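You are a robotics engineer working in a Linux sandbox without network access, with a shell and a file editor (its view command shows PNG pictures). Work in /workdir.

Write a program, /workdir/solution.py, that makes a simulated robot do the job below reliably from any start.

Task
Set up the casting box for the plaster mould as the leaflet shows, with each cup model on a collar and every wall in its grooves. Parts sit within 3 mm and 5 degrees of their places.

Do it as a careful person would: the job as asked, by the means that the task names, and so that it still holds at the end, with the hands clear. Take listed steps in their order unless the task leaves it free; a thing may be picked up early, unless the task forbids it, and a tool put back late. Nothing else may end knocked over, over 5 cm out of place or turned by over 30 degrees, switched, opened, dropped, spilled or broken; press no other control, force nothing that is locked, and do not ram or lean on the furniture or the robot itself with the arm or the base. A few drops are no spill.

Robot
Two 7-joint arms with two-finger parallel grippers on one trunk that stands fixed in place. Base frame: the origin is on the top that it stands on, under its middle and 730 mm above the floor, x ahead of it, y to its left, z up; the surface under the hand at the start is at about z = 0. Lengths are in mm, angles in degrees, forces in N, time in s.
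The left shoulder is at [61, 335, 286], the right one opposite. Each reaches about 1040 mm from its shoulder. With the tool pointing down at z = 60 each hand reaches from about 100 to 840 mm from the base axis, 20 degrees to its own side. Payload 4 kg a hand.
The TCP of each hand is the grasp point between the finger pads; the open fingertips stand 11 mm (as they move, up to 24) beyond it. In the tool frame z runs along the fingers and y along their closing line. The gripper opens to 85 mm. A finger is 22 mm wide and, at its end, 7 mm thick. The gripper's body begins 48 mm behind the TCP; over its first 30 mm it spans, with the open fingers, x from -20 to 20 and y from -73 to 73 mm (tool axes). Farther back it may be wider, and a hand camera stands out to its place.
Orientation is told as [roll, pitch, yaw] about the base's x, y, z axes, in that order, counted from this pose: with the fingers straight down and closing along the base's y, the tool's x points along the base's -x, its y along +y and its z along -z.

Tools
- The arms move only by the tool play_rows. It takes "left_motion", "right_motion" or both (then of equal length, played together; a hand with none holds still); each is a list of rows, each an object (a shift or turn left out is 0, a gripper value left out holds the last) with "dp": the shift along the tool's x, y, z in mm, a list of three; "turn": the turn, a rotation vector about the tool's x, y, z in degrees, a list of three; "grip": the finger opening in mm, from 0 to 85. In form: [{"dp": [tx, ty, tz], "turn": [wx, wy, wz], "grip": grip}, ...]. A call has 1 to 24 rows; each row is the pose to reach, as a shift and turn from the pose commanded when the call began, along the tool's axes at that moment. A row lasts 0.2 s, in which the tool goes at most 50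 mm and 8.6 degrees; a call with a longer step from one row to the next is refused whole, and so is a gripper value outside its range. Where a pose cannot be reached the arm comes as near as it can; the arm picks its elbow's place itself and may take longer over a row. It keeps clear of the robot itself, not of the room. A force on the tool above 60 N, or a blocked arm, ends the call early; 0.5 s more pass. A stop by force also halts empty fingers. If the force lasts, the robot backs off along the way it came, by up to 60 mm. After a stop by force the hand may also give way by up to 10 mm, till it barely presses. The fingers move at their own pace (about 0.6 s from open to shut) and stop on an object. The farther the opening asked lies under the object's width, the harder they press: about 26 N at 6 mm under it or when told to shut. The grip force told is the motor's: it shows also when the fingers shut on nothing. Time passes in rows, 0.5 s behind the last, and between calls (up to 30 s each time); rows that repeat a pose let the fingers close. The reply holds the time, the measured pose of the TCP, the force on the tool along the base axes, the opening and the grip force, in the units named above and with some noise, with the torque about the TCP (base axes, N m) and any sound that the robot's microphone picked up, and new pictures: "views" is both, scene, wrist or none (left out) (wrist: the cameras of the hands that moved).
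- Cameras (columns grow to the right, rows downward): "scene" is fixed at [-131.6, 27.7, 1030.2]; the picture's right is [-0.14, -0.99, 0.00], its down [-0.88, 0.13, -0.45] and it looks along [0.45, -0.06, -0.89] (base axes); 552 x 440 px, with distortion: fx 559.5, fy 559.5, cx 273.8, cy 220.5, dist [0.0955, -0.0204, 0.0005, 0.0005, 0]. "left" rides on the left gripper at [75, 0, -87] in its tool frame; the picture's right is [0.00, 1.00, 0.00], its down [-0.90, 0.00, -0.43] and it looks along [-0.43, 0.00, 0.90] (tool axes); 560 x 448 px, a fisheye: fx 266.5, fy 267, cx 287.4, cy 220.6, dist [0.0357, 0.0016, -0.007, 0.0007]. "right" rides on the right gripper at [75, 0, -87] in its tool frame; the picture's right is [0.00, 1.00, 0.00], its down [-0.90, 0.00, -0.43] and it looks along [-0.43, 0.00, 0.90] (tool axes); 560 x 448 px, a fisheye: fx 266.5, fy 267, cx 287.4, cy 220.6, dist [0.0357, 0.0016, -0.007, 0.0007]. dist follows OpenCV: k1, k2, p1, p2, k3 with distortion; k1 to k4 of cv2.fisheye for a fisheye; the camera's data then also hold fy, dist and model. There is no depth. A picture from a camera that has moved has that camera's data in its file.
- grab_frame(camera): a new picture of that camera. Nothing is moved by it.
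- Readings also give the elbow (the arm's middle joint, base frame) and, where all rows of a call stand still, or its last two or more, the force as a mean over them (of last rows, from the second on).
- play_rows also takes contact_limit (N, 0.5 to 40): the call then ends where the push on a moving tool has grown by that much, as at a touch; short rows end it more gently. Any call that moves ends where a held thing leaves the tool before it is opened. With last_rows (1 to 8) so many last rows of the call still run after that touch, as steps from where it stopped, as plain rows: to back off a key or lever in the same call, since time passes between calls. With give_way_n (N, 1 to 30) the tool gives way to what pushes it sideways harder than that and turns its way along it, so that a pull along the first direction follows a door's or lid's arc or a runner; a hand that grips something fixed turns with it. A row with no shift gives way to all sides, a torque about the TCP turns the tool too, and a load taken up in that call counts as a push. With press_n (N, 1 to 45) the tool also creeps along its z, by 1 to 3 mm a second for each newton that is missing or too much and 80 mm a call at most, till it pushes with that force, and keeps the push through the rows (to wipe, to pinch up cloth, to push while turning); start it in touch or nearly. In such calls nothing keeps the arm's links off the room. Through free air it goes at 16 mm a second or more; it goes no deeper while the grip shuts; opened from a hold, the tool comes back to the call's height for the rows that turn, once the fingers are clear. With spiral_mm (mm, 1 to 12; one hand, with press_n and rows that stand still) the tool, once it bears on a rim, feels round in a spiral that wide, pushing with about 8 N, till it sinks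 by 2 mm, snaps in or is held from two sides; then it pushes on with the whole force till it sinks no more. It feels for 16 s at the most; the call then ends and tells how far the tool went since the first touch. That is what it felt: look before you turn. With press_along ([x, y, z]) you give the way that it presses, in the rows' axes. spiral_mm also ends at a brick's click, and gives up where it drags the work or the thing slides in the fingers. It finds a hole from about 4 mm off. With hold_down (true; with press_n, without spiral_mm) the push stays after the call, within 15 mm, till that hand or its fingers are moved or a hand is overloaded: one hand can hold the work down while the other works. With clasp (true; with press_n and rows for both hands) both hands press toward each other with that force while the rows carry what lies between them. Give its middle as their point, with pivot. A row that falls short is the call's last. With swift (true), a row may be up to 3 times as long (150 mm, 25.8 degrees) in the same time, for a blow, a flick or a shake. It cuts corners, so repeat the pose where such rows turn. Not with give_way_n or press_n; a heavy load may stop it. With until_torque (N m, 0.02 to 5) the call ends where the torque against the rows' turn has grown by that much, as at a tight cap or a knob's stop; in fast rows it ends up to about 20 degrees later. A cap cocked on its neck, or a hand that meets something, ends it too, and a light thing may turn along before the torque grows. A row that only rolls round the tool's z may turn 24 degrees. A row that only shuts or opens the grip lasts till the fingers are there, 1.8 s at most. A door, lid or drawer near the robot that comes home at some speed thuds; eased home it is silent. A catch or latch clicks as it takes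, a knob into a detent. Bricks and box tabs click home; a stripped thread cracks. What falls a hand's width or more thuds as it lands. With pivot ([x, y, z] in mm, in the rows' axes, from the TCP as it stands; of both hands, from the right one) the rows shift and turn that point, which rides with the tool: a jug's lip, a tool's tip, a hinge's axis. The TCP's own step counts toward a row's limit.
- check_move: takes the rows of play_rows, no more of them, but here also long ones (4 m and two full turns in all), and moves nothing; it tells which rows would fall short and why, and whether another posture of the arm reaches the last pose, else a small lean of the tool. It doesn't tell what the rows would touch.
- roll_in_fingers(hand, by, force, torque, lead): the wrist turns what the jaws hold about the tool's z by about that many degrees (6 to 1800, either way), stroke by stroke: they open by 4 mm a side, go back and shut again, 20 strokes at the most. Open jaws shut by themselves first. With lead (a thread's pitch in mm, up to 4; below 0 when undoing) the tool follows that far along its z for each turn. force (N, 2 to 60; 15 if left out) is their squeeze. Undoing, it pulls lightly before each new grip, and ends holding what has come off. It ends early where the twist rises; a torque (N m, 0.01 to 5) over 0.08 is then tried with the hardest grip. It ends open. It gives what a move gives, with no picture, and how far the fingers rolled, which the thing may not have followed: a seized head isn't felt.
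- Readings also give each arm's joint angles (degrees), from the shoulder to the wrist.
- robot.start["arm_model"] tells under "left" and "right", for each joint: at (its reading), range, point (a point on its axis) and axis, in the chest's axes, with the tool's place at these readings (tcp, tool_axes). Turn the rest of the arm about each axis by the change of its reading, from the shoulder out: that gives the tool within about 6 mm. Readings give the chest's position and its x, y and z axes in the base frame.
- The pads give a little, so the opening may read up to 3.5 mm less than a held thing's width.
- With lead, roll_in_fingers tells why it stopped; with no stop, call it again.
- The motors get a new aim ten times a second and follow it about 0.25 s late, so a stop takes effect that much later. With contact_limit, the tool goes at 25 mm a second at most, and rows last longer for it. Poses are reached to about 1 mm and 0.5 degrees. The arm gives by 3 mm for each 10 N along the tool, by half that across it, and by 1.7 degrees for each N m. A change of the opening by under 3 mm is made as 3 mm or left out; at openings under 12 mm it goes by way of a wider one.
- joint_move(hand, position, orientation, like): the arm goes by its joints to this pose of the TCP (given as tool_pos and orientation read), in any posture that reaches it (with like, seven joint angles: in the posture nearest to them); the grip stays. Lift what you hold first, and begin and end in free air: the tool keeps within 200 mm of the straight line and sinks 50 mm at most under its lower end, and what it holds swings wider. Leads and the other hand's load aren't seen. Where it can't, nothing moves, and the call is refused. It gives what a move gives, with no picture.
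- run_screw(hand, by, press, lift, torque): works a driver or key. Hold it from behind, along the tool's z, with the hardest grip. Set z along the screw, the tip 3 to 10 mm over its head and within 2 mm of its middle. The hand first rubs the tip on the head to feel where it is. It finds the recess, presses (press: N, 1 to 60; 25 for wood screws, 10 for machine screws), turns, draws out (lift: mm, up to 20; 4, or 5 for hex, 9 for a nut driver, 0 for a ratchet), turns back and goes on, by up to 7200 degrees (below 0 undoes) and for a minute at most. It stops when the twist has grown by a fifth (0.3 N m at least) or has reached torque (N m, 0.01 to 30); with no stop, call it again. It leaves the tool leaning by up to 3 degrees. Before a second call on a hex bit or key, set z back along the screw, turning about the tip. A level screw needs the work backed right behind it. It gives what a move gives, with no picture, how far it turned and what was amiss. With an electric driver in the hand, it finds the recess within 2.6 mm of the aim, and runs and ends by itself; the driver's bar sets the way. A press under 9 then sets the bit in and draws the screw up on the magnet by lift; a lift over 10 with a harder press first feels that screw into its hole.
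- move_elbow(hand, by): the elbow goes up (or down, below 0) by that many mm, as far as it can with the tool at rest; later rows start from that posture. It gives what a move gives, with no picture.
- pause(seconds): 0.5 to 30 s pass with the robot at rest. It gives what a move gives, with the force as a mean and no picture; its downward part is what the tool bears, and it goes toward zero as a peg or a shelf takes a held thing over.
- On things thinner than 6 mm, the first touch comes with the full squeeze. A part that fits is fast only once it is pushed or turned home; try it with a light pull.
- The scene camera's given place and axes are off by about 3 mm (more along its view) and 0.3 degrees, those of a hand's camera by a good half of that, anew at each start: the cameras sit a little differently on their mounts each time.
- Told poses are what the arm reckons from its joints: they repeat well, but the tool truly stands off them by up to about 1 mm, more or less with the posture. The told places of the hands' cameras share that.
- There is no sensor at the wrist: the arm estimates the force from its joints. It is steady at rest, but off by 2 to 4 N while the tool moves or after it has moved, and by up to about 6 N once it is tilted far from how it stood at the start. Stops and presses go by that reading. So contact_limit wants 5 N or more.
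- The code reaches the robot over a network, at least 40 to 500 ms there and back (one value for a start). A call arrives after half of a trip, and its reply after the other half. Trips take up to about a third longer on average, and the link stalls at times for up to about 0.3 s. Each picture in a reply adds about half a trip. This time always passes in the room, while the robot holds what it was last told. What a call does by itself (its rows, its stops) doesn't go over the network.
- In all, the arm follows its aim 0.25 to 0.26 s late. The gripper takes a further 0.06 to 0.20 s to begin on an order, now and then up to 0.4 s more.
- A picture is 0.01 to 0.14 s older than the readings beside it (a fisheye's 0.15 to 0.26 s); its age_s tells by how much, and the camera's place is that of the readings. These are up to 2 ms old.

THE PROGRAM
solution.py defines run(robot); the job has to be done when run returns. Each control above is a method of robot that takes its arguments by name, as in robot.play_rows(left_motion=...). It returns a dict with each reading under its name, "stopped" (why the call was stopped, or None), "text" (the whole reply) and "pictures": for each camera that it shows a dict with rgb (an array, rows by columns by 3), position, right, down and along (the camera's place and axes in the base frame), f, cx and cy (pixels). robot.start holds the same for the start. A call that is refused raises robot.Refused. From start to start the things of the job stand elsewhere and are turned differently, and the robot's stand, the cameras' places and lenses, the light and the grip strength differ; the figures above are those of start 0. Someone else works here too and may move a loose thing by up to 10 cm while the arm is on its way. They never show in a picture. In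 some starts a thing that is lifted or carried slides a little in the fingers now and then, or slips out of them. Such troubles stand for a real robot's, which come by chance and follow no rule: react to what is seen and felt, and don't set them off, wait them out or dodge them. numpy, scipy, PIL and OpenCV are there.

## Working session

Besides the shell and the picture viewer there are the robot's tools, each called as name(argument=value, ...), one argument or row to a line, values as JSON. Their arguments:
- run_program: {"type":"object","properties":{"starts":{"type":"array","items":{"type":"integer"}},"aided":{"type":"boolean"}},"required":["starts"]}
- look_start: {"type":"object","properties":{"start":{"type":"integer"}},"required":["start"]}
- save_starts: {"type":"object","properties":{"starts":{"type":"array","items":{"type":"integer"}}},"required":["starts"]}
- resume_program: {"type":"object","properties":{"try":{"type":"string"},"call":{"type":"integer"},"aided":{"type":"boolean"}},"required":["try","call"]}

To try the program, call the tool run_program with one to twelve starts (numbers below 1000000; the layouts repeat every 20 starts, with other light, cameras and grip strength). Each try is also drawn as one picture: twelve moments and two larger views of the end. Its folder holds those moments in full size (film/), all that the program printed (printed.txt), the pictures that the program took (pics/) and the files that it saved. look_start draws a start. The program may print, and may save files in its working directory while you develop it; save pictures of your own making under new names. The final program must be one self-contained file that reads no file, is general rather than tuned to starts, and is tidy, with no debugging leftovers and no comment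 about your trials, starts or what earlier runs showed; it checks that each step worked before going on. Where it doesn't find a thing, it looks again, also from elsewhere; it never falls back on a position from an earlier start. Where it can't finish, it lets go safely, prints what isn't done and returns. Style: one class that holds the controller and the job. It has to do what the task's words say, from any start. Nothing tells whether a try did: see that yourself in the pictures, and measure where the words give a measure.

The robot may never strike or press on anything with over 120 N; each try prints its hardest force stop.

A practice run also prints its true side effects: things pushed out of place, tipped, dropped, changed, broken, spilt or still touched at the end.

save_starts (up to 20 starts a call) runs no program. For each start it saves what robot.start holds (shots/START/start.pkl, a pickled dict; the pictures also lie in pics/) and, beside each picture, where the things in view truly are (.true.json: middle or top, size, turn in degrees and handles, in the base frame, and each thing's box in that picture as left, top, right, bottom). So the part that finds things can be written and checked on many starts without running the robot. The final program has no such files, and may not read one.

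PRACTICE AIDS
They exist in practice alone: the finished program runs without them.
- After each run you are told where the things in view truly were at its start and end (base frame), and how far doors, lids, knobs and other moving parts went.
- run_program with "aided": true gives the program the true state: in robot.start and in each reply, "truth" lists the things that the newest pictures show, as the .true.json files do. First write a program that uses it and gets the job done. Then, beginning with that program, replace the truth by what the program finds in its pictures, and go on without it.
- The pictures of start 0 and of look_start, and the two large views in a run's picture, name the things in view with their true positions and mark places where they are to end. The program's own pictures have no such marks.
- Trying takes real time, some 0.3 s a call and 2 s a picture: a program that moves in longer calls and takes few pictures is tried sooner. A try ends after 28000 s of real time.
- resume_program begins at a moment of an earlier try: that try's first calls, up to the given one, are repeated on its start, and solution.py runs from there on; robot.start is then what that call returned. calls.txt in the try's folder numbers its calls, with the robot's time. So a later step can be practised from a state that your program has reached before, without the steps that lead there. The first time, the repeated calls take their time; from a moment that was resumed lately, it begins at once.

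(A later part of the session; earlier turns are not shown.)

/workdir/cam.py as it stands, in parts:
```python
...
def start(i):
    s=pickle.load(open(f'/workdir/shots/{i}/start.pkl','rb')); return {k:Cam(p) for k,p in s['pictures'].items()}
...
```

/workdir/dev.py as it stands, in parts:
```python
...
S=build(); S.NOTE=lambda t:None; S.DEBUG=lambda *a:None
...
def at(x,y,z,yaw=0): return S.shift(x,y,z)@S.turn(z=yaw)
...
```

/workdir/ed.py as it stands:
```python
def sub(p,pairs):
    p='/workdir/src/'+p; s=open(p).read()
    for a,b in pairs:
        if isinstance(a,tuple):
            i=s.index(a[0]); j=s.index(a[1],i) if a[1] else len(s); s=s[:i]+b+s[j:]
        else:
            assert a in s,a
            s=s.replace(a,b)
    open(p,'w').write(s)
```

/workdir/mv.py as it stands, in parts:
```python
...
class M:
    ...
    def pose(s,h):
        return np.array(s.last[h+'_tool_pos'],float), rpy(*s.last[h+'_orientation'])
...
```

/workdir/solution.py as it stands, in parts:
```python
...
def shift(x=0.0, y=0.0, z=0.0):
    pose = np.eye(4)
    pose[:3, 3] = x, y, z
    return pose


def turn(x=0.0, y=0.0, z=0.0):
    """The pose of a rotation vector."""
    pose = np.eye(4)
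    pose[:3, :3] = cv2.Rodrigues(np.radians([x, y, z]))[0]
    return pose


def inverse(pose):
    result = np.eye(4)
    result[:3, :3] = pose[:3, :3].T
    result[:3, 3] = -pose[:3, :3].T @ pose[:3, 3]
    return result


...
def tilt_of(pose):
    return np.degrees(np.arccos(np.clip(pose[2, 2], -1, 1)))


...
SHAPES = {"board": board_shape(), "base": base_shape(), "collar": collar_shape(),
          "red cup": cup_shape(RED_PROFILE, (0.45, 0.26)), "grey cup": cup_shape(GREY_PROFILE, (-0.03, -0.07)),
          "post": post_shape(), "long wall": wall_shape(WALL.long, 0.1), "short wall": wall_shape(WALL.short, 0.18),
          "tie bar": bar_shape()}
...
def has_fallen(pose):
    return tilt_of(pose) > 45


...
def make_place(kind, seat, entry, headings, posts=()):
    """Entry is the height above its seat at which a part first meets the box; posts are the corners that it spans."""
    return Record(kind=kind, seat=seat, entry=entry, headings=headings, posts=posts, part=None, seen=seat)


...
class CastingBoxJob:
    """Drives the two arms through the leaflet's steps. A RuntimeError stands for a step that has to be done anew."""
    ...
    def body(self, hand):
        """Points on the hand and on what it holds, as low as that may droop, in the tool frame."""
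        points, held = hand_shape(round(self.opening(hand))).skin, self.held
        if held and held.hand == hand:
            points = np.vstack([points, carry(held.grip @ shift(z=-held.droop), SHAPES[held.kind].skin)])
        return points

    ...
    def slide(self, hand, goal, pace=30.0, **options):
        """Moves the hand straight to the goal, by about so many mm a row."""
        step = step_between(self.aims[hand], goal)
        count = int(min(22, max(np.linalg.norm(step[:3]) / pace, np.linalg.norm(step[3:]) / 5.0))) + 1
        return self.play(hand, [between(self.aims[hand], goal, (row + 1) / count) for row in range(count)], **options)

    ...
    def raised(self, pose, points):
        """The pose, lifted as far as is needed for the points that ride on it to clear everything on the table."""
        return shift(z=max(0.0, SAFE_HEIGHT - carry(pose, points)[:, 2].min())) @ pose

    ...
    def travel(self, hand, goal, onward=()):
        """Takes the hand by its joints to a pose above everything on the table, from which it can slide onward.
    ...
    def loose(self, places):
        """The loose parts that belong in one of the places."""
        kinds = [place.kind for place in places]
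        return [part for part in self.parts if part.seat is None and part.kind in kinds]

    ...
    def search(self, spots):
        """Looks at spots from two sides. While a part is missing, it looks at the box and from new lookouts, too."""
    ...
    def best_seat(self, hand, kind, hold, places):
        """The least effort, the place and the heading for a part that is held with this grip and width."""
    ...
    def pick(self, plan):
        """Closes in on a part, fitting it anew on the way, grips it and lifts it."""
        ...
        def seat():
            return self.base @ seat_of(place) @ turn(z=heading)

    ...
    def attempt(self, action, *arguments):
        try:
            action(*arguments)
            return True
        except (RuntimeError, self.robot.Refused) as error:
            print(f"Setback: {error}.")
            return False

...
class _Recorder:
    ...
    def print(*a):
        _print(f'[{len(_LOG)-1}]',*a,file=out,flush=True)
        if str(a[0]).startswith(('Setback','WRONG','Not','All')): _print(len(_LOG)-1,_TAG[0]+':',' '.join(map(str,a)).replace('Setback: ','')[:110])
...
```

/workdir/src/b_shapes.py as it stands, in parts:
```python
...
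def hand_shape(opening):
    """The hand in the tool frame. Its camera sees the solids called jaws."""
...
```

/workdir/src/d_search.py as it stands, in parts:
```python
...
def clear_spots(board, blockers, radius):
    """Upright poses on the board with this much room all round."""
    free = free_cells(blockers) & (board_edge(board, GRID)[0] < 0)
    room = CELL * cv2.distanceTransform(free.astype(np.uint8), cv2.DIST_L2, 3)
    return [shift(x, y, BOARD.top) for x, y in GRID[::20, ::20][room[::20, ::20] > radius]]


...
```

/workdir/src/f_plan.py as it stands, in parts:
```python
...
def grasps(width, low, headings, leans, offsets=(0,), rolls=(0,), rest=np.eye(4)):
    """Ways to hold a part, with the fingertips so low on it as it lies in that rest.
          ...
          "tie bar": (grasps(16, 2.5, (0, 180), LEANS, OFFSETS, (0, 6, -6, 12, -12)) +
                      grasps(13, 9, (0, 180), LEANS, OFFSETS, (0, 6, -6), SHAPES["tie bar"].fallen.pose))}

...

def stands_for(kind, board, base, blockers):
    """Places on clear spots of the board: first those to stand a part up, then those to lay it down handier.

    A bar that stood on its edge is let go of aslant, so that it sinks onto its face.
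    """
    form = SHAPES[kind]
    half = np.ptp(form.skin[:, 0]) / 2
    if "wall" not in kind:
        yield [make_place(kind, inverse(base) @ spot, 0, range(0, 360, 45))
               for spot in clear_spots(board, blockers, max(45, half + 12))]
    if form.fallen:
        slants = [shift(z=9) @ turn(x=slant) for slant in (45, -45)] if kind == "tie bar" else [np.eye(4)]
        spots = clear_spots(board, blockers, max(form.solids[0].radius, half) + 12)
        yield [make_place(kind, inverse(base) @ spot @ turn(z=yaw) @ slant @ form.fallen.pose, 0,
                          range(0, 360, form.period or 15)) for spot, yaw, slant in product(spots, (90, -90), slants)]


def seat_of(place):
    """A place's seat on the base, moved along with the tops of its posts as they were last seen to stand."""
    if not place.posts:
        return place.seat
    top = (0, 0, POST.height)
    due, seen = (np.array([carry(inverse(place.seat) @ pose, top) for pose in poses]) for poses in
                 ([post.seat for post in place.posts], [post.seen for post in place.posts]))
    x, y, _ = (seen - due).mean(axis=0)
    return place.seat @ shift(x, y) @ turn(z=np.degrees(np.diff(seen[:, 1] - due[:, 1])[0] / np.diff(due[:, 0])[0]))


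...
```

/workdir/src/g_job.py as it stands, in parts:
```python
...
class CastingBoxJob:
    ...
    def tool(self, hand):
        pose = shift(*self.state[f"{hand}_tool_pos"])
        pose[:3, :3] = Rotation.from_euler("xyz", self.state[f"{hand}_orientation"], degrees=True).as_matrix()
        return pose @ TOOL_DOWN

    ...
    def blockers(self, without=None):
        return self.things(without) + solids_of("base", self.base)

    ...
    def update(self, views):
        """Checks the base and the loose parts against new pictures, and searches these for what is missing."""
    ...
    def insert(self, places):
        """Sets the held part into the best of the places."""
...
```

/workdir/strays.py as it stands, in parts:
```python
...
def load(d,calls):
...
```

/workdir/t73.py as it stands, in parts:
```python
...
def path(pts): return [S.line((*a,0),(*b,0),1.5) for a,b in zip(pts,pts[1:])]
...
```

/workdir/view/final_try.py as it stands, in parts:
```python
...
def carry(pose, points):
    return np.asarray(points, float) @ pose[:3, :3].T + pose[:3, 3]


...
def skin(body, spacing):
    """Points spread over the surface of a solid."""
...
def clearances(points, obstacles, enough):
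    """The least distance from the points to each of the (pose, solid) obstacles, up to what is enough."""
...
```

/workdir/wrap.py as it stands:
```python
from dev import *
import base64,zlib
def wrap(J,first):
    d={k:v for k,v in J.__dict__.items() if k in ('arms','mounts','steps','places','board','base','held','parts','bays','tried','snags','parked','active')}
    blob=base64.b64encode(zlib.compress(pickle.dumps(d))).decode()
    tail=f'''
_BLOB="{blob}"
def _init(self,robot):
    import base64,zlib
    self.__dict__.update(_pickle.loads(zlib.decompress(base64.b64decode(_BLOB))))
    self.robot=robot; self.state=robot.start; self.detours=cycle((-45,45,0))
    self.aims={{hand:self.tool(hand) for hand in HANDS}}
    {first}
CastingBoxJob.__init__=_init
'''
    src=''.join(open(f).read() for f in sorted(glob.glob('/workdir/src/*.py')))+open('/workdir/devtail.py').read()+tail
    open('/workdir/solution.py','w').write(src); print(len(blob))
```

View /workdir/runs/059_start355/film.png

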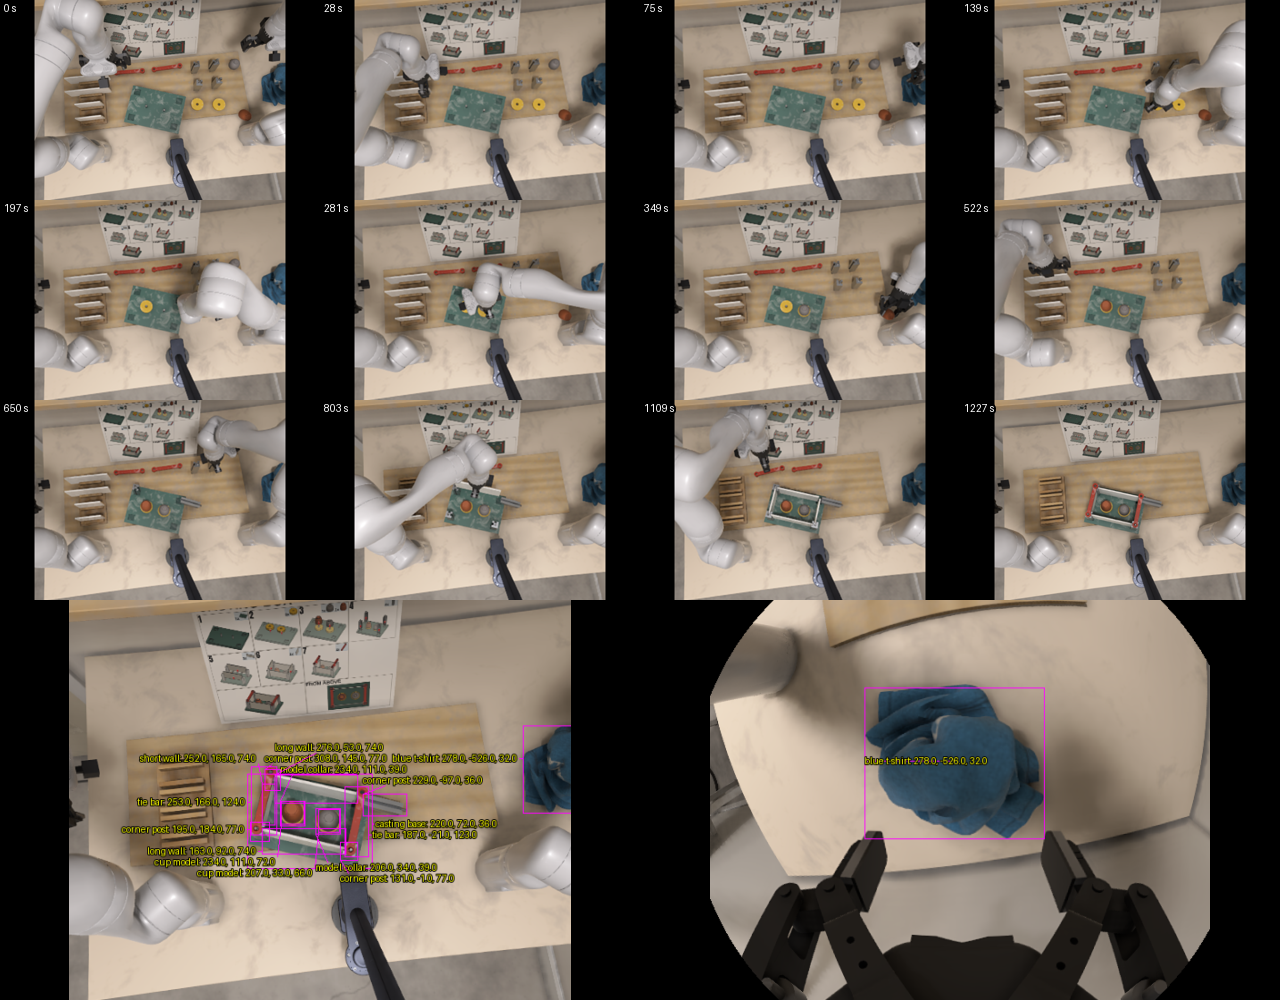

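```bash
cd /workdir && cut -c1-200 runs/059_start355/log.txt | head -70; ls runs/059_start355
```

```text
[4] base [-0.25 -0.54  0.29  0.29 -0.05 -0.23] 0.79 1658
[4] stray tie bar [(array([418., 174.,  18.]), 4, np.float64(0.82), 440), (array([418., 174.,  18.]), 4, np.float64(0.82), 440)]
[4] found tie bar [417.54 174.14  11.9 ] 0 0.78
[4] tie bar left [417.54 174.14  11.9 ] (16, 0, 0, 180) 0 cost 18 1079.0
[8] part [-0.2   0.12 -0.29 -0.01 -0.01 -0.03] 0.91 185
[8] part [-0.21 -0.13 -0.2  -0.01  0.01  0.04] 0.9 374
[10] part [ 0.26 -0.2  -0.13 -0.   -0.   -0.03] 0.88 181
[10] part [-0.13  0.09 -0.05  0.    0.03 -0.  ] 0.88 588
[11] grip [-0.12  0.   -0.01  0.    0.13  0.  ] 15.8
[14] held [-0.19 -0.1  -0.35 -0.   -0.17  0.  ] 0.84 0.84
[17] held [ 0.04  0.03  0.02 -0.    0.07 -0.03] 0.83 0.83
[18] held [-0.03 -0.01 -0.12 -0.    0.01 -0.02] 0.84 0.84
[18] base [ 0.83  0.61 -0.12  0.33 -0.13  0.19] 0.79 956
[18] seat post [ 0.06 -0.83  0.01  0.09 -0.14  0.09] 0.99 24
[18] seat post [0. 0. 0. 0. 0. 0.] 0.0 0
[21] lower [-0.01 -0.13 -1.67  0.14 -0.19 -0.08] None [-0.3, -0.7, 0.7]
[24] base [-0.67 -0.08 -0.33  0.03  0.36 -0.05] 0.73 1389
[24] seat tie bar [ 0.38  0.11 -1.16  0.01  0.27  0.24] 0.93 122
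[24] tie bar left [415.3   -6.14  11.17] (16, 0, 0, 0) 0 cost 21 1152.2
[28] part [ 1.45 -0.08 -0.01 -0.   -0.03  0.03] 0.9 186
[28] part [ 0.04 -0.07 -0.06 -0.03 -0.03 -0.  ] 0.92 409
[30] part [-0.31  0.01  0.04 -0.   -0.    0.02] 0.86 182
[30] part [ 0.13 -0.01  0.01 -0.03 -0.04 -0.01] 0.9 591
[31] grip [-0.23  0.   -0.08  0.   -0.03  0.  ] 15.8
[34] held [ 0.01 -0.04 -0.24 -0.   -0.19  0.1 ] 0.81 0.81
[37] held [-0.02 -0.02  0.   -0.   -0.02 -0.02] 0.84 0.85
[38] held [ 0.04 -0.01 -0.07 -0.   -0.   -0.02] 0.84 0.84
[38] base [-0.08 -0.4   0.1  -0.29  0.21 -0.08] 0.7 1000
[38] seat post [0. 0. 0. 0. 0. 0.] 0.0 0
[38] seat post [-0.38 -0.57 -0.02  0.06  0.02  0.22] 0.99 26
[41] lower [-0.31 -0.13 -1.24 -0.2  -0.09  0.25] None [0.3, -0.8, 4.1]
[44] base [-0.05 -1.01 -0.77 -0.31 -0.13 -0.04] 0.68 1470
[44] seat tie bar [ 0.14 -0.13 -0.41  0.    0.09  0.22] 0.95 122
[46] base [ 0.06  1.02  0.45  0.34 -0.41  0.08] 0.71 1362
[48] base [ 1.22 -1.1  -0.53 -0.71  0.2  -0.15] 0.71 1277
[48] seat collar [ 0.08  0.68  0.55  0.12 -0.06  0.  ] 0.83 102
[48] seat collar [-0.11  0.22  1.04 -0.01 -0.16 -0.  ] 0.82 137
[48] seat red cup [ 0.08  0.39  0.87  0.39 -0.16 -0.  ] 0.77 213
[48] seat grey cup [ 0.42  0.48  0.94 -0.03  0.14  0.  ] 0.81 182
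[48] seat post [ 0.33 -0.3  -0.04 -0.16 -0.38  0.65] 0.7 74
[48] seat post [ 1.03  0.75  0.12  0.31 -0.08  3.72] 0.72 81
[48] seat post [ 0.07 -2.5  -0.04 -0.09  0.03  1.49] 0.43 153
[48] seat post [-0.09  0.98 -1.    0.92 -0.03  0.51] 0.8 114
[48] seat long wall [-0.   -0.24  0.15  0.13  0.42 -0.64] 0.8 181
[48] seat long wall [-0.   -0.07  0.33  0.03 -0.16 -0.16] 0.81 222
[48] seat short wall [0. 0. 0. 0. 0. 0.] 0.0 0
[48] seat short wall [0. 0. 0. 0. 0. 0.] 0.0 0
[48] seat tie bar [ 0.04 -0.08 -0.3  -0.17 -0.06  0.42] 0.83 238
[48] seat tie bar [ 0.39  0.05 -0.49  0.85  0.39  0.39] 0.92 304
[50] All parts are in their places.
calls.txt
film
film.png
log.pkl
log.txt
pics
printed.txt
solution.py
```

```bash
cd /workdir && python - <<'E'
import glob,re,collections,numpy as np
D=collections.defaultdict(list)
for f in sorted(glob.glob('runs/0[3-5]*/log.txt')):
    t=open(f).read()
    if 'All parts' not in t or '059_' in f: continue
    for m in re.finditer(r'^\[(\d+)\] seat ([a-z ]+) \[.*\] ([-\d.]+) (\d+)$',t,re.M):
        if int(m[4])>=40: D[m[2]].append((float(m[3]),int(m[4]),f.split('/')[1],int(m[1])))
for k,v in D.items(): v.sort(); print(k,len(v),v[:7])
E
cat > probe_edge.py <<'E'
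from dev import *
from wrap import wrap
import types
J=types.SimpleNamespace(**pickle.load(open('state355.pkl','rb')))
wrap(J,'pass')
open('solution.py','a').write('''
def _probe(job):
    job.attempt(job.recover)
    stray=Record(kind="post",pose=shift(245,-42,45)@turn(z=-109)@turn(y=100),seat=None)
    job.bays.append((stray.pose,SHAPES["post"].solids[0]))
    tests=0
    for i in range(16):
        bars=job.loose(job.steps[5])
        print("All bars",[(p.pose[:3,3].round().tolist(),round(tilt_of(p.pose))) for p in bars])
        if not bars: break
        part=min(bars,key=lambda p:p.pose[1,3])
        if has_fallen(part.pose):
            job.attempt(job.regrip,[part]); job.attempt(job.recover); tests+=1
            print("All bars after",[(p.pose[:3,3].round().tolist(),round(tilt_of(p.pose))) for p in job.loose(job.steps[5])])
            if tests==2: break
            continue
        roll,h=[(48,50),(55,45),(40,70),(60,60),(48,90),(30,60)][i%6]
        stands=[make_place("tie bar",inverse(job.base)@shift(350,-270,12+h)@turn(z=yaw)@turn(x=r),0,(0,180)) for yaw in (0,90) for r in (roll,-roll)]
        plan=job.plan([part],stands)
        if not plan: continue
        try:
            job.pick(plan)
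            _,st,hd=job.best_seat(plan.hand,"tie bar",job.held,stands)
            goal=job.base@st.seat@turn(z=hd)@inverse(job.held.grip)
            job.travel(plan.hand,job.raised(goal,job.body(plan.hand)),[goal]); job.slide(plan.hand,goal)
            job.held=None
            job.slide(plan.hand,goal,grip=28); job.slide(plan.hand,goal@shift(z=-60),50)
            job.search([np.array([350,-270,12.])])
        except (RuntimeError,job.robot.Refused) as e:
            print("Setback",e); job.attempt(job.recover)
CastingBoxJob.run=_probe
''')
E
python probe_edge.py
```

```text
collar 298 [(0.73, 99, '030_start80', 120), (0.73, 99, '030_start80', 208), (0.73, 100, '053_start346', 8), (0.74, 103, '033_start261', 118), (0.74, 105, '051_start346', 61), (0.75, 97, '047_start333', 119), (0.75, 99, '033_start247', 121)]
grey cup 131 [(0.32, 147, '041_start7', 123), (0.54, 82, '033_start268', 93), (0.61, 144, '033_start247', 121), (0.62, 144, '033_start247', 207), (0.63, 144, '030_start80', 120), (0.63, 146, '041_start7', 437), (0.65, 144, '033_start247', 343)]
red cup 131 [(0.68, 228, '033_start247', 343), (0.69, 193, '047_start333', 257), (0.69, 218, '047_start333', 356), (0.69, 225, '047_start333', 312), (0.7, 178, '031_start154', 255), (0.71, 177, '031_start154', 300), (0.71, 202, '031_start128', 294)]
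post 582 [(0.33, 557, '053_start346', 12), (0.35, 316, '053_start346', 8), (0.37, 312, '053_start346', 8), (0.52, 93, '031_start154', 344), (0.55, 112, '030_start80', 346), (0.57, 88, '031_start154', 344), (0.57, 92, '031_start154', 344)]
long wall 192 [(0.2, 220, '053_start346', 8), (0.55, 208, '031_start154', 344), (0.57, 212, '031_start154', 300), (0.63, 207, '031_start154', 255), (0.64, 193, '031_start131', 345), (0.64, 194, '031_start132', 251), (0.64, 206, '031_start154', 255)]
short wall 97 [(0.52, 88, '030_start80', 300), (0.62, 86, '047_start333', 312), (0.62, 87, '033_start268', 295), (0.63, 86, '033_start260', 295), (0.64, 93, '033_start247', 297), (0.65, 93, '033_start256', 313), (0.65, 103, '033_start241', 301)]
tie bar 100 [(0.68, 214, '030_start80', 346), (0.7, 196, '033_start247', 343), (0.73, 262, '047_start333', 356), (0.74, 255, '037_start241', 152), (0.75, 256, '036_start241', 158), (0.75, 259, '033_start261', 339), (0.78, 206, '033_start260', 341)]
4424
```

resume_program(
  try="057_start355",
  call=385,
)

```text
start 355: the program ran to its end; ended at 1442 s after 93 calls; force stops 0; side effects: none; picture: runs/060_start355/film.png
truly, at the start (base frame, mm): casting base middle [220.0, 72.0, 36.0], turned -109.0 degrees; model collar middle [222.0, -122.0, 19.0], turned -5.0 degrees; cup model middle [144.0, -326.0, 33.0], turned -115.0 degrees; model collar middle [210.0, -220.0, 19.0], turned -90.0 degrees; cup model middle [393.0, -322.0, 32.0], turned -100.0 degrees; corner post middle [300.0, -130.0, 68.0], turned -98.0 degrees; corner post middle [300.0, -215.0, 68.0], turned -93.0 degrees; corner post middle [385.0, -130.0, 68.0], turned 2.0 degrees; corner post middle [385.0, -215.0, 68.0], turned 7.0 degrees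; long wall middle [385.0, 355.0, 66.0], turned -90.0 degrees; long wall middle [325.0, 355.0, 66.0], turned -90.0 degrees; short wall middle [265.0, 355.0, 66.0], turned -90.0 degrees; short wall middle [205.0, 355.0, 66.0], turned -90.0 degrees; tie bar middle [415.0, 175.0, 19.0], turned -92.0 degrees; tie bar middle [415.0, -5.0, 19.0], turned -88.0 degrees; blue t-shirt middle [278.0, -526.0, 32.0], its own corners (two of the hem, then the upper outer ends) [[199.0, -530.0, 1.0], [271.0, -522.0, 1.0], [327.0, -624.0, 1.0], [223.0, -449.0, 1.0]], the middle of its top edge [362.0, -548.0, 5.0], 20% lying open
truly, at the end (base frame, mm): casting base middle [220.0, 72.0, 36.0], turned -109.0 degrees; model collar middle [234.0, 111.0, 39.0], turned 35.0 degrees; cup model middle [234.0, 111.0, 72.0], turned -149.0 degrees; model collar middle [206.0, 34.0, 39.0], turned -109.0 degrees; cup model middle [207.0, 33.0, 66.0], turned -119.0 degrees; corner post middle [308.0, 145.0, 77.0], turned 161.0 degrees; corner post middle [229.0, -97.0, 36.0], turned -109.0 degrees; corner post middle [131.0, -1.0, 77.0], turned -19.0 degrees; corner post middle [195.0, 184.0, 77.0], turned -109.0 degrees; long wall middle [276.0, 53.0, 74.0], turned 71.0 degrees; long wall middle [163.0, 92.0, 74.0], turned -110.0 degrees; short wall middle [252.0, 165.0, 74.0], turned 161.0 degrees; short wall middle [187.0, -20.0, 74.0], turned 161.0 degrees; tie bar middle [418.0, 174.0, 19.0], turned -82.0 degrees; tie bar middle [346.0, -120.0, 24.0], turned -90.0 degrees; wall holder middle [294.0, 355.0, 28.0], turned -90.0 degrees
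4 search: All bars [([415.0, -6.0, 11.0], 0), ([418.0, 174.0, 12.0], 0)]
26 search: All bars [([418.0, 174.0, 12.0], 0), ([350.0, -270.0, 12.0], 0)]
49 search: All bars [([418.0, 174.0, 12.0], 0), ([350.0, -246.0, 23.0], 90)]
61 grip tie bar: the tie bar has to be gripped anew.
89 search: All bars after [([418.0, 174.0, 12.0], 0), ([340.0, -120.0, 26.0], 88)]
89 search: All bars [([418.0, 174.0, 12.0], 0), ([340.0, -120.0, 26.0], 88)]
89 search: no tie bar is to be had.
93 search: All bars after [([418.0, 174.0, 12.0], 0), ([340.0, -119.0, 24.0], 88)]
real 341 cpu 186 calls 94 pics 22
```

```bash
cd /workdir && sed -n '/^\[49\]/,$p' runs/060_start355/log.txt | cut -c1-170 | sed 's/np.float64//g; s/array//g' | head -30; python - <<'E'
import sys; sys.path.insert(0,'/workdir')
from dev import *
L=pickle.load(open('runs/060_start355/log.pkl','rb'))
for n in range(55,90):
    l=L[n]; h='left' if 'left_motion' in l['call'][1] or l['call'][1].get('hand')=='left' else 'right'
    if h+'_tool_pos' in l: print(n,l['tag'],l['call'][0],h,l[h+'_tool_pos'],l[h+'_orientation'],l[h+'_grip_width'],l[h+'_wrist_force'],l['stopped'],'PIC' if l.get('pictures') else '')
E
```

```text
[49] base [-0.85 -0.97  0.11 -0.01  0.05  0.55] 0.5 92
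[49] stray tie bar [(([ 350., -252.,   23.]), 90, (0.76), 446), (([ 350., -252.,   23.]), 90, (0.76), 446)]
[49] found tie bar [ 350.26 -245.7    23.36] 90 0.76
[49] All bars [([418.0, 174.0, 12.0], 0), ([350.0, -246.0, 23.0], 90)]
[55] part [ 0.12 -0.48  0.47  0.15  0.06  1.17] 0.9 148
[55] part [ 0.12  0.29 -0.25  0.66 -0.04  1.44] 0.89 330
[57] part [ 0.03 -0.79  0.22 -0.42  0.05  1.75] 0.85 126
[57] part [-0.25 -0.11 -0.16  0.45 -0.06  1.85] 0.87 458
[58] grip [ 0.1  -1.1   0.    0.    0.   -0.08] 13.0
[61] held [ 0.73 -0.09  0.31  0.01  0.59  0.03] 0.87 0.89
[61] Setback: the tie bar has to be gripped anew.
[89] base [ 1.44  0.75  1.94  0.11 -0.15  0.44] 0.61 442
[89] stray tie bar [(([ 346., -120.,   26.]), 88, (0.9), 843), (([ 346., -119.,   27.]), 88, (0.9), 847)]
[89] found tie bar [ 339.62 -119.52   25.93] 88 0.9
[89] All bars after [([418.0, 174.0, 12.0], 0), ([340.0, -120.0, 26.0], 88)]
[89] All bars [([418.0, 174.0, 12.0], 0), ([340.0, -120.0, 26.0], 88)]
[89] Setback: no tie bar is to be had.
[93] base [-0.11 -1.29  0.05 -0.14  0.03  0.58] 0.53 105
[93] stray tie bar [(([ 346., -120.,   23.]), 88, (0.94), 384), (([ 346., -119.,   24.]), 88, (0.94), 384)]
[93] found tie bar [ 339.59 -119.43   23.94] 88 0.94
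[93] All bars after [([418.0, 174.0, 12.0], 0), ([340.0, -119.0, 24.0], 88)]
55 approach tie bar play_rows right [394.6, -251.9, 95.9] [0.8, -35.5, 179.4] 28.8 [-0.3, 1.1, 2.4] None PIC
56 approach tie bar play_rows right [391.3, -252.9, 91.2] [-0.3, -35.4, -179.9] 28.8 [1.1, 0.6, 2.4] None 
57 approach tie bar play_rows right [359.7, -252.9, 47.1] [-0.3, -35.3, -179.9] 28.8 [2.4, 1.1, 3.2] None PIC
58 grip tie bar play_rows right [359.9, -252.8, 47.3] [-0.3, -35.3, -179.9] 13.0 [2.7, 1.1, 3.2] None 
59 grip tie bar play_rows right [360.0, -252.7, 72.3] [-0.3, -35.2, -179.9] 13.0 [1.0, 0.5, -0.8] None 
60 grip tie bar play_rows right [359.8, -252.7, 189.6] [-0.3, -35.2, -179.9] 13.0 [1.7, 0.0, 0.1] None 
61 grip tie bar play_rows right [360.0, -252.6, 189.1] [-0.3, -35.3, -179.9] 13.0 [2.0, -0.1, 0.3] None PIC
62 put back joint_move right [247.1, -166.6, 191.8] [-10.4, -41.4, -167.5] 13.0 [0.3, 0.0, -0.5] None 
63 put back joint_move right [211.0, -126.2, 195.7] [17.6, -46.7, 134.0] 13.0 [0.4, 0.7, -0.1] None 
64 put back joint_move right [176.0, -88.7, 230.6] [44.8, -31.4, 81.7] 13.0 [1.6, 0.4, 0.0] None 
65 put back joint_move right [203.2, -99.6, 198.1] [44.5, -13.6, 66.8] 13.0 [-1.7, 1.2, 0.5] None 
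66 put back joint_move right [265.7, -77.3, 215.3] [41.7, -10.5, 44.9] 13.0 [-0.4, 1.1, -0.2] None 
67 put back joint_move right [268.7, -73.4, 268.7] [50.0, -18.9, 51.8] 13.0 [-0.9, 2.1, -0.2] None 
68 put back joint_move right [276.1, -86.0, 329.7] [57.5, -30.5, 56.8] 13.0 [-0.3, 0.9, -0.6] None 
69 put back joint_move right [399.5, -57.5, 346.6] [62.5, -40.3, 47.1] 13.0 [-1.4, 0.5, 0.8] None 
70 put back joint_move right [375.2, -130.3, 181.3] [50.8, -24.4, 63.1] 13.0 [0.7, 1.5, 1.1] None 
71 put back play_rows right [375.0, -130.0, 81.3] [50.9, -24.5, 63.1] 13.0 [1.2, 1.9, 1.2] None 
72 put back play_rows right [375.1, -129.8, 43.6] [50.9, -24.5, 63.1] 13.0 [0.0, 1.4, 1.2] None 
73 put back play_rows right [375.1, -129.9, 43.8] [50.8, -24.5, 63.1] 22.7 [0.0, 1.4, 1.8] None 
74 put back play_rows right [409.7, -165.2, 78.2] [50.8, -24.5, 63.1] 22.7 [0.3, 1.1, 0.6] None 
75 search play_rows right [410.1, -165.0, 183.9] [50.6, -24.4, 63.2] 22.7 [-1.7, 0.2, 1.4] None 
76 search play_rows right [409.5, -165.3, 183.5] [50.9, -24.5, 63.1] 85.3 [-1.1, 0.2, 1.6] None 
77 search play_rows right [409.7, -165.1, 198.2] [50.8, -24.5, 63.1] 85.3 [0.0, 1.7, 0.3] None 
78 search joint_move right [258.7, -294.1, 267.0] [47.2, -6.6, 94.6] 85.3 [0.1, 1.3, 0.2] None 
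79 search joint_move right [202.7, -266.1, 267.4] [55.0, 7.2, 60.4] 85.3 [-0.8, -0.1, 2.3] None 
80 search joint_move right [137.3, -119.1, 193.2] [43.4, -6.4, 85.4] 85.3 [2.3, -0.6, 2.0] None 
81 search joint_move right [256.5, -167.8, 202.9] [10.2, 9.0, 93.1] 85.3 [0.5, 0.8, 0.3] None 
82 search joint_move right [330.6, -120.3, 180.1] [0.0, 0.1, 90.1] 85.3 [-1.3, -0.1, 1.8] None 
83 search play_rows right [330.5, -120.4, 180.4] [-0.1, 0.1, 90.1] 85.3 [-1.4, -0.2, 1.9] None PIC
84 search joint_move right [330.6, -120.1, 179.7] [0.0, -0.1, -89.9] 85.3 [0.6, 0.8, 3.4] None 
85 search play_rows right [330.6, -120.1, 179.7] [0.0, -0.1, -89.9] 85.3 [0.6, 0.9, 3.3] None PIC
86 search joint_move right [330.9, -252.2, 180.3] [0.0, 0.1, 89.9] 85.3 [0.5, 1.4, 1.0] None 
87 search play_rows right [330.9, -252.2, 180.2] [0.0, 0.1, 89.9] 85.3 [0.5, 1.4, 1.0] None PIC
88 search joint_move right [330.6, -252.5, 180.1] [0.2, 0.0, -90.2] 85.3 [0.4, -0.2, 1.5] None 
89 search play_rows right [330.5, -252.5, 180.0] [0.2, 0.0, -90.2] 85.3 [0.4, -0.2, 1.5] None PIC
```

```bash
cd /workdir && python - <<'E'
from ed import sub
sub('f_plan.py',[('grasps(13, 9, ','grasps(13, 12.5, '),('shift(z=9) @ turn(x=slant)','shift(z=6.2) @ turn(x=slant)')])
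E
grep -n "def clear_spots" -A6 src/d_search.py; cat > t80.py <<'E'
from dev import *
import types,time
st=pickle.load(open('shots/355/start.pkl','rb'))
J=S.CastingBoxJob(types.SimpleNamespace(start=st,Refused=Exception)); J.__dict__.update(pickle.load(open('state355.pkl','rb')))
J.parts=[p for p in J.parts if p.seat is not None]
other=S.Record(kind='tie bar',pose=at(418,174,12,98),seat=None)
stray=S.shift(245,-42,45)@S.turn(z=-109)@S.turn(y=100)
for fake in (1,0):
  for x,y,yaw in ((346,-120,90),(350,-252,90),(415,-5,90),(350,-252,0),(400,-100,40)):
    bar=S.Record(kind='tie bar',pose=at(x,y,12,yaw)@S.SHAPES['tie bar'].fallen.pose,seat=None)
    keep=J.parts; J.parts=keep+[other,bar]; bays=J.bays; J.bays=bays+[(stray,S.SHAPES['post'].solids[0])]*fake
    stands=list(S.stands_for('tie bar',J.board,J.base,J.blockers()+J.bays))[1]
    t=time.time(); plan=J.plan([bar],stands)
    out=plan and (round(plan.cost),plan.hand,plan.way.style)
    if plan:
        e,s,h=J.best_seat(plan.hand,'tie bar',plan.way,stands); T=J.base@s.seat@S.turn(z=h); tool=T@S.inverse(plan.way.grip)
        out+=(T[:3,3].round(),tool[:3,2],round(S.carry(T,S.SHAPES['tie bar'].skin)[:,2].min(),1),[round(S.carry(tool,S.hand_shape(o).skin)[:,2].min(),1) for o in (13,23)])
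    print(fake,x,y,yaw,len(stands),round(time.time()-t),str(out).replace('np.float64','').replace('array',''),flush=True)
    J.parts=keep; J.bays=bays
E
python t80.py
```

```text
177:def clear_spots(board, blockers, radius):
178-    """Upright poses on the board with this much room all round."""
179-    free = free_cells(blockers) & (board_edge(board, GRID)[0] < 0)
180-    room = CELL * cv2.distanceTransform(free.astype(np.uint8), cv2.DIST_L2, 3)
181-    return [shift(x, y, BOARD.top) for x, y in GRID[::20, ::20][room[::20, ::20] > radius]]
182-
183-
1 346 -120 90 0 14 None
1 350 -252 90 0 7 None
1 415 -5 90 28 3 (22, 'left', (13, 0, 0, 0), ([ 337., -200.,   22.]), ([ 0.71,  0.  , -0.71]), (13.6), [(17.5), (14.2)])
1 350 -252 0 4 9 (87, 'left', (13, -15, -15, 0), ([ 337., -120.,   22.]), ([ 0.68,  0.26, -0.68]), (13.6), [(17.5), (14.2)])
1 400 -100 40 8 2 (37, 'right', (13, 0, 0, 180), ([ 274., -240.,   31.]), ([-0.71, -0.  , -0.71]), (13.6), [(17.5), (14.2)])
0 346 -120 90 0 10 None
0 350 -252 90 0 8 None
0 415 -5 90 32 4 (22, 'left', (13, 0, 0, 0), ([ 337., -200.,   22.]), ([ 0.71,  0.  , -0.71]), (13.6), [(17.5), (14.2)])
0 350 -252 0 4 4 (61, 'left', (13, 0, -15, 0), ([ 337., -120.,   22.]), ([ 0.71,  0.  , -0.71]), (13.6), [(17.5), (14.2)])
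0 400 -100 40 12 3 (37, 'right', (13, 0, 0, 180), ([ 274., -240.,   31.]), ([-0.71, -0.  , -0.71]), (13.6), [(17.5), (14.2)])
```

```bash
cd /workdir && python - <<'E'
from ed import sub
sub('f_plan.py',[(('def stands_for','def seat_of'),'''def stands_for(kind, board, base, blockers):
    """Places on clear spots of the board: first those to stand a part up, then those to lay it down handier.

    A bar that stood on its edge is set down aslant, so that it sinks onto its face.
    """
    form = SHAPES[kind]
    slants, room = [np.eye(4)], form.solids[0].radius + 12
    if kind == "tie bar":
        slants, room = [shift(z=6.2) @ turn(x=slant) for slant in (45, -45)], 45
    if "wall" not in kind:
        yield [make_place(kind, inverse(base) @ spot, 0, range(0, 360, 45))
               for spot in clear_spots(board, blockers, max(45, form.skin[:, 0].max() + 12))]
    if form.fallen:
        poses = [spot @ turn(z=yaw) @ slant @ form.fallen.pose
                 for spot, yaw, slant in product(clear_spots(board, blockers, room), (90, -90), slants)]
        yield [make_place(kind, inverse(base) @ pose, 0, range(0, 360, form.period or 15))
               for pose in poses if clearances(carry(pose, form.skin), blockers, 9).min() > 8]


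''')])
E
sed -i 's/for fake in (1,0)/for fake in (1,)/' t80.py; python t80.py; sed -i 's/tests==2/tests==3/; s/\[(48,50),(55,45),(40,70),(60,60),(48,90),(30,60)\]\[i%6\]/[(55,45),(58,45),(55,40),(60,50)][i%4]/; s/range(16)/range(12)/' probe_edge.py; python probe_edge.py
```

```text
1 346 -120 90 50 10 (37, 'right', (13, 0, 0, 0), ([ 234., -240.,   31.]), ([-0.71, -0.  , -0.71]), (13.6), [(17.5), (14.2)])
1 350 -252 90 60 10 (42, 'right', (13, 0, -15, 180), ([ 274., -160.,   31.]), ([-0.71, -0.  , -0.71]), (13.6), [(17.5), (14.2)])
1 415 -5 90 94 5 (16, 'left', (13, 0, 0, 0), ([ 377., -240.,   22.]), ([ 0.71,  0.  , -0.71]), (13.6), [(17.5), (14.2)])
1 350 -252 0 60 5 (37, 'right', (13, 0, 0, 180), ([ 274., -160.,   31.]), ([-0.71, -0.  , -0.71]), (13.6), [(17.5), (14.2)])
1 400 -100 40 68 10 (37, 'right', (13, 0, 0, 180), ([ 234., -240.,   31.]), ([-0.71, -0.  , -0.71]), (13.6), [(17.5), (14.2)])
4424
```

resume_program(
  try="057_start355",
  call=385,
)

```text
start 355: the program ran to its end; ended at 2088 s after 284 calls; force stops 0; side effects: none; picture: runs/061_start355/film.png
truly, at the start (base frame, mm): casting base middle [220.0, 72.0, 36.0], turned -109.0 degrees; model collar middle [222.0, -122.0, 19.0], turned -5.0 degrees; cup model middle [144.0, -326.0, 33.0], turned -115.0 degrees; model collar middle [210.0, -220.0, 19.0], turned -90.0 degrees; cup model middle [393.0, -322.0, 32.0], turned -100.0 degrees; corner post middle [300.0, -130.0, 68.0], turned -98.0 degrees; corner post middle [300.0, -215.0, 68.0], turned -93.0 degrees; corner post middle [385.0, -130.0, 68.0], turned 2.0 degrees; corner post middle [385.0, -215.0, 68.0], turned 7.0 degrees; long wall middle [385.0, 355.0, 66.0], turned -90.0 degrees; long wall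 middle [325.0, 355.0, 66.0], turned -90.0 degrees; short wall middle [265.0, 355.0, 66.0], turned -90.0 degrees; short wall middle [205.0, 355.0, 66.0], turned -90.0 degrees; tie bar middle [415.0, 175.0, 19.0], turned -92.0 degrees; tie bar middle [415.0, -5.0, 19.0], turned -88.0 degrees; blue t-shirt middle [278.0, -526.0, 32.0], its own corners (two of the hem, then the upper outer ends) [[199.0, -530.0, 1.0], [271.0, -522.0, 1.0], [327.0, -624.0, 1.0], [223.0, -449.0, 1.0]], the middle of its top edge [362.0, -548.0, 5.0], 20% lying open
truly, at the end (base frame, mm): casting base middle [220.0, 72.0, 36.0], turned -109.0 degrees; model collar middle [234.0, 111.0, 39.0], turned 35.0 degrees; cup model middle [234.0, 111.0, 72.0], turned -149.0 degrees; model collar middle [206.0, 34.0, 39.0], turned -109.0 degrees; cup model middle [207.0, 33.0, 66.0], turned -119.0 degrees; corner post middle [308.0, 145.0, 77.0], turned 161.0 degrees; corner post middle [229.0, -97.0, 36.0], turned -109.0 degrees; corner post middle [131.0, -1.0, 77.0], turned -19.0 degrees; corner post middle [195.0, 184.0, 77.0], turned -109.0 degrees; long wall middle [276.0, 53.0, 74.0], turned 71.0 degrees; long wall middle [163.0, 92.0, 74.0], turned -110.0 degrees; short wall middle [252.0, 165.0, 74.0], turned 161.0 degrees; short wall middle [187.0, -20.0, 74.0], turned 161.0 degrees; tie bar middle [418.0, 174.0, 19.0], turned -82.0 degrees; tie bar middle [350.0, -266.0, 19.0], turned 1.0 degrees; wall holder middle [294.0, 355.0, 28.0], turned -90.0 degrees
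4 search: All bars [([415.0, -6.0, 11.0], 0), ([417.0, 174.0, 12.0], 0)]
32 search: All bars [([417.0, 174.0, 12.0], 0), ([350.0, -271.0, 12.0], 0)]
55 search: All bars [([417.0, 174.0, 12.0], 0), ([349.0, -266.0, 12.0], 0)]
81 search: All bars [([417.0, 174.0, 12.0], 0), ([350.0, -271.0, 12.0], 0)]
104 search: All bars [([417.0, 174.0, 12.0], 0), ([350.0, -271.0, 12.0], 0)]
126 search: All bars [([417.0, 174.0, 12.0], 0), ([351.0, -273.0, 12.0], 0)]
139 grip tie bar: Setback the tie bar has slipped out of the fingers
145 search: All bars [([417.0, 174.0, 12.0], 0), ([352.0, -343.0, 12.0], 0)]
169 search: All bars [([417.0, 174.0, 12.0], 0), ([350.0, -269.0, 12.0], 0)]
192 search: All bars [([417.0, 174.0, 12.0], 0), ([350.0, -273.0, 12.0], 0)]
215 search: All bars [([417.0, 174.0, 12.0], 0), ([348.0, -272.0, 12.0], 0)]
239 search: All bars [([417.0, 174.0, 12.0], 0), ([350.0, -273.0, 12.0], 0)]
261 search: All bars [([417.0, 174.0, 12.0], 0), ([349.0, -269.0, 12.0], 0)]
real 759 cpu 368 calls 285 pics 62
```

```bash
cd /workdir; wc -l runs/060_start355/calls.txt; head -3 runs/060_start355/calls.txt; tail -50 runs/060_start355/calls.txt | awk '{printf "%s %s %s; ", $1,$2,substr($4,1,5)}'; echo; diff -rq src src_bak_057; grep -c _BLOB solution.py
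```

```text
478 runs/060_start355/calls.txt
1 0.2 s grab_frame
2 0.7 s grab_frame
3 5.7 s joint_move
429 1233.8 play_; 430 1235.9 joint; 431 1238.3 joint; 432 1239.6 play_; 433 1249.9 joint; 434 1251.1 play_; 435 1283.4 joint; 436 1285.5 joint; 437 1287.9 joint; 438 1288.2 check; 439 1289.4 play_; 440 1291.3 play_; 441 1292.8 play_; 442 1296.2 play_; 443 1298.0 play_; 444 1299.6 play_; 445 1301.2 play_; 446 1302.4 play_; 447 1308.5 joint; 448 1312.0 joint; 449 1315.4 joint; 450 1318.2 joint; 451 1320.9 joint; 452 1322.4 joint; 453 1324.0 joint; 454 1325.7 joint; 455 1327.5 joint; 456 1329.2 play_; 457 1333.2 play_; 458 1334.4 play_; 459 1336.3 play_; 460 1338.0 play_; 461 1339.4 play_; 462 1340.4 play_; 463 1344.6 joint; 464 1347.3 joint; 465 1350.1 joint; 466 1352.2 joint; 467 1354.1 joint; 468 1355.3 play_; 469 1365.6 joint; 470 1366.8 play_; 471 1376.0 joint; 472 1377.2 play_; 473 1387.5 joint; 474 1388.7 play_; 475 1428.9 joint; 476 1430.2 play_; 477 1440.5 joint; 478 1441.8 play_; 
Files src/b_shapes.py and src_bak_057/b_shapes.py differ
Files src/d_search.py and src_bak_057/d_search.py differ
Files src/f_plan.py and src_bak_057/f_plan.py differ
Files src/g_job.py and src_bak_057/g_job.py differ
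2
```

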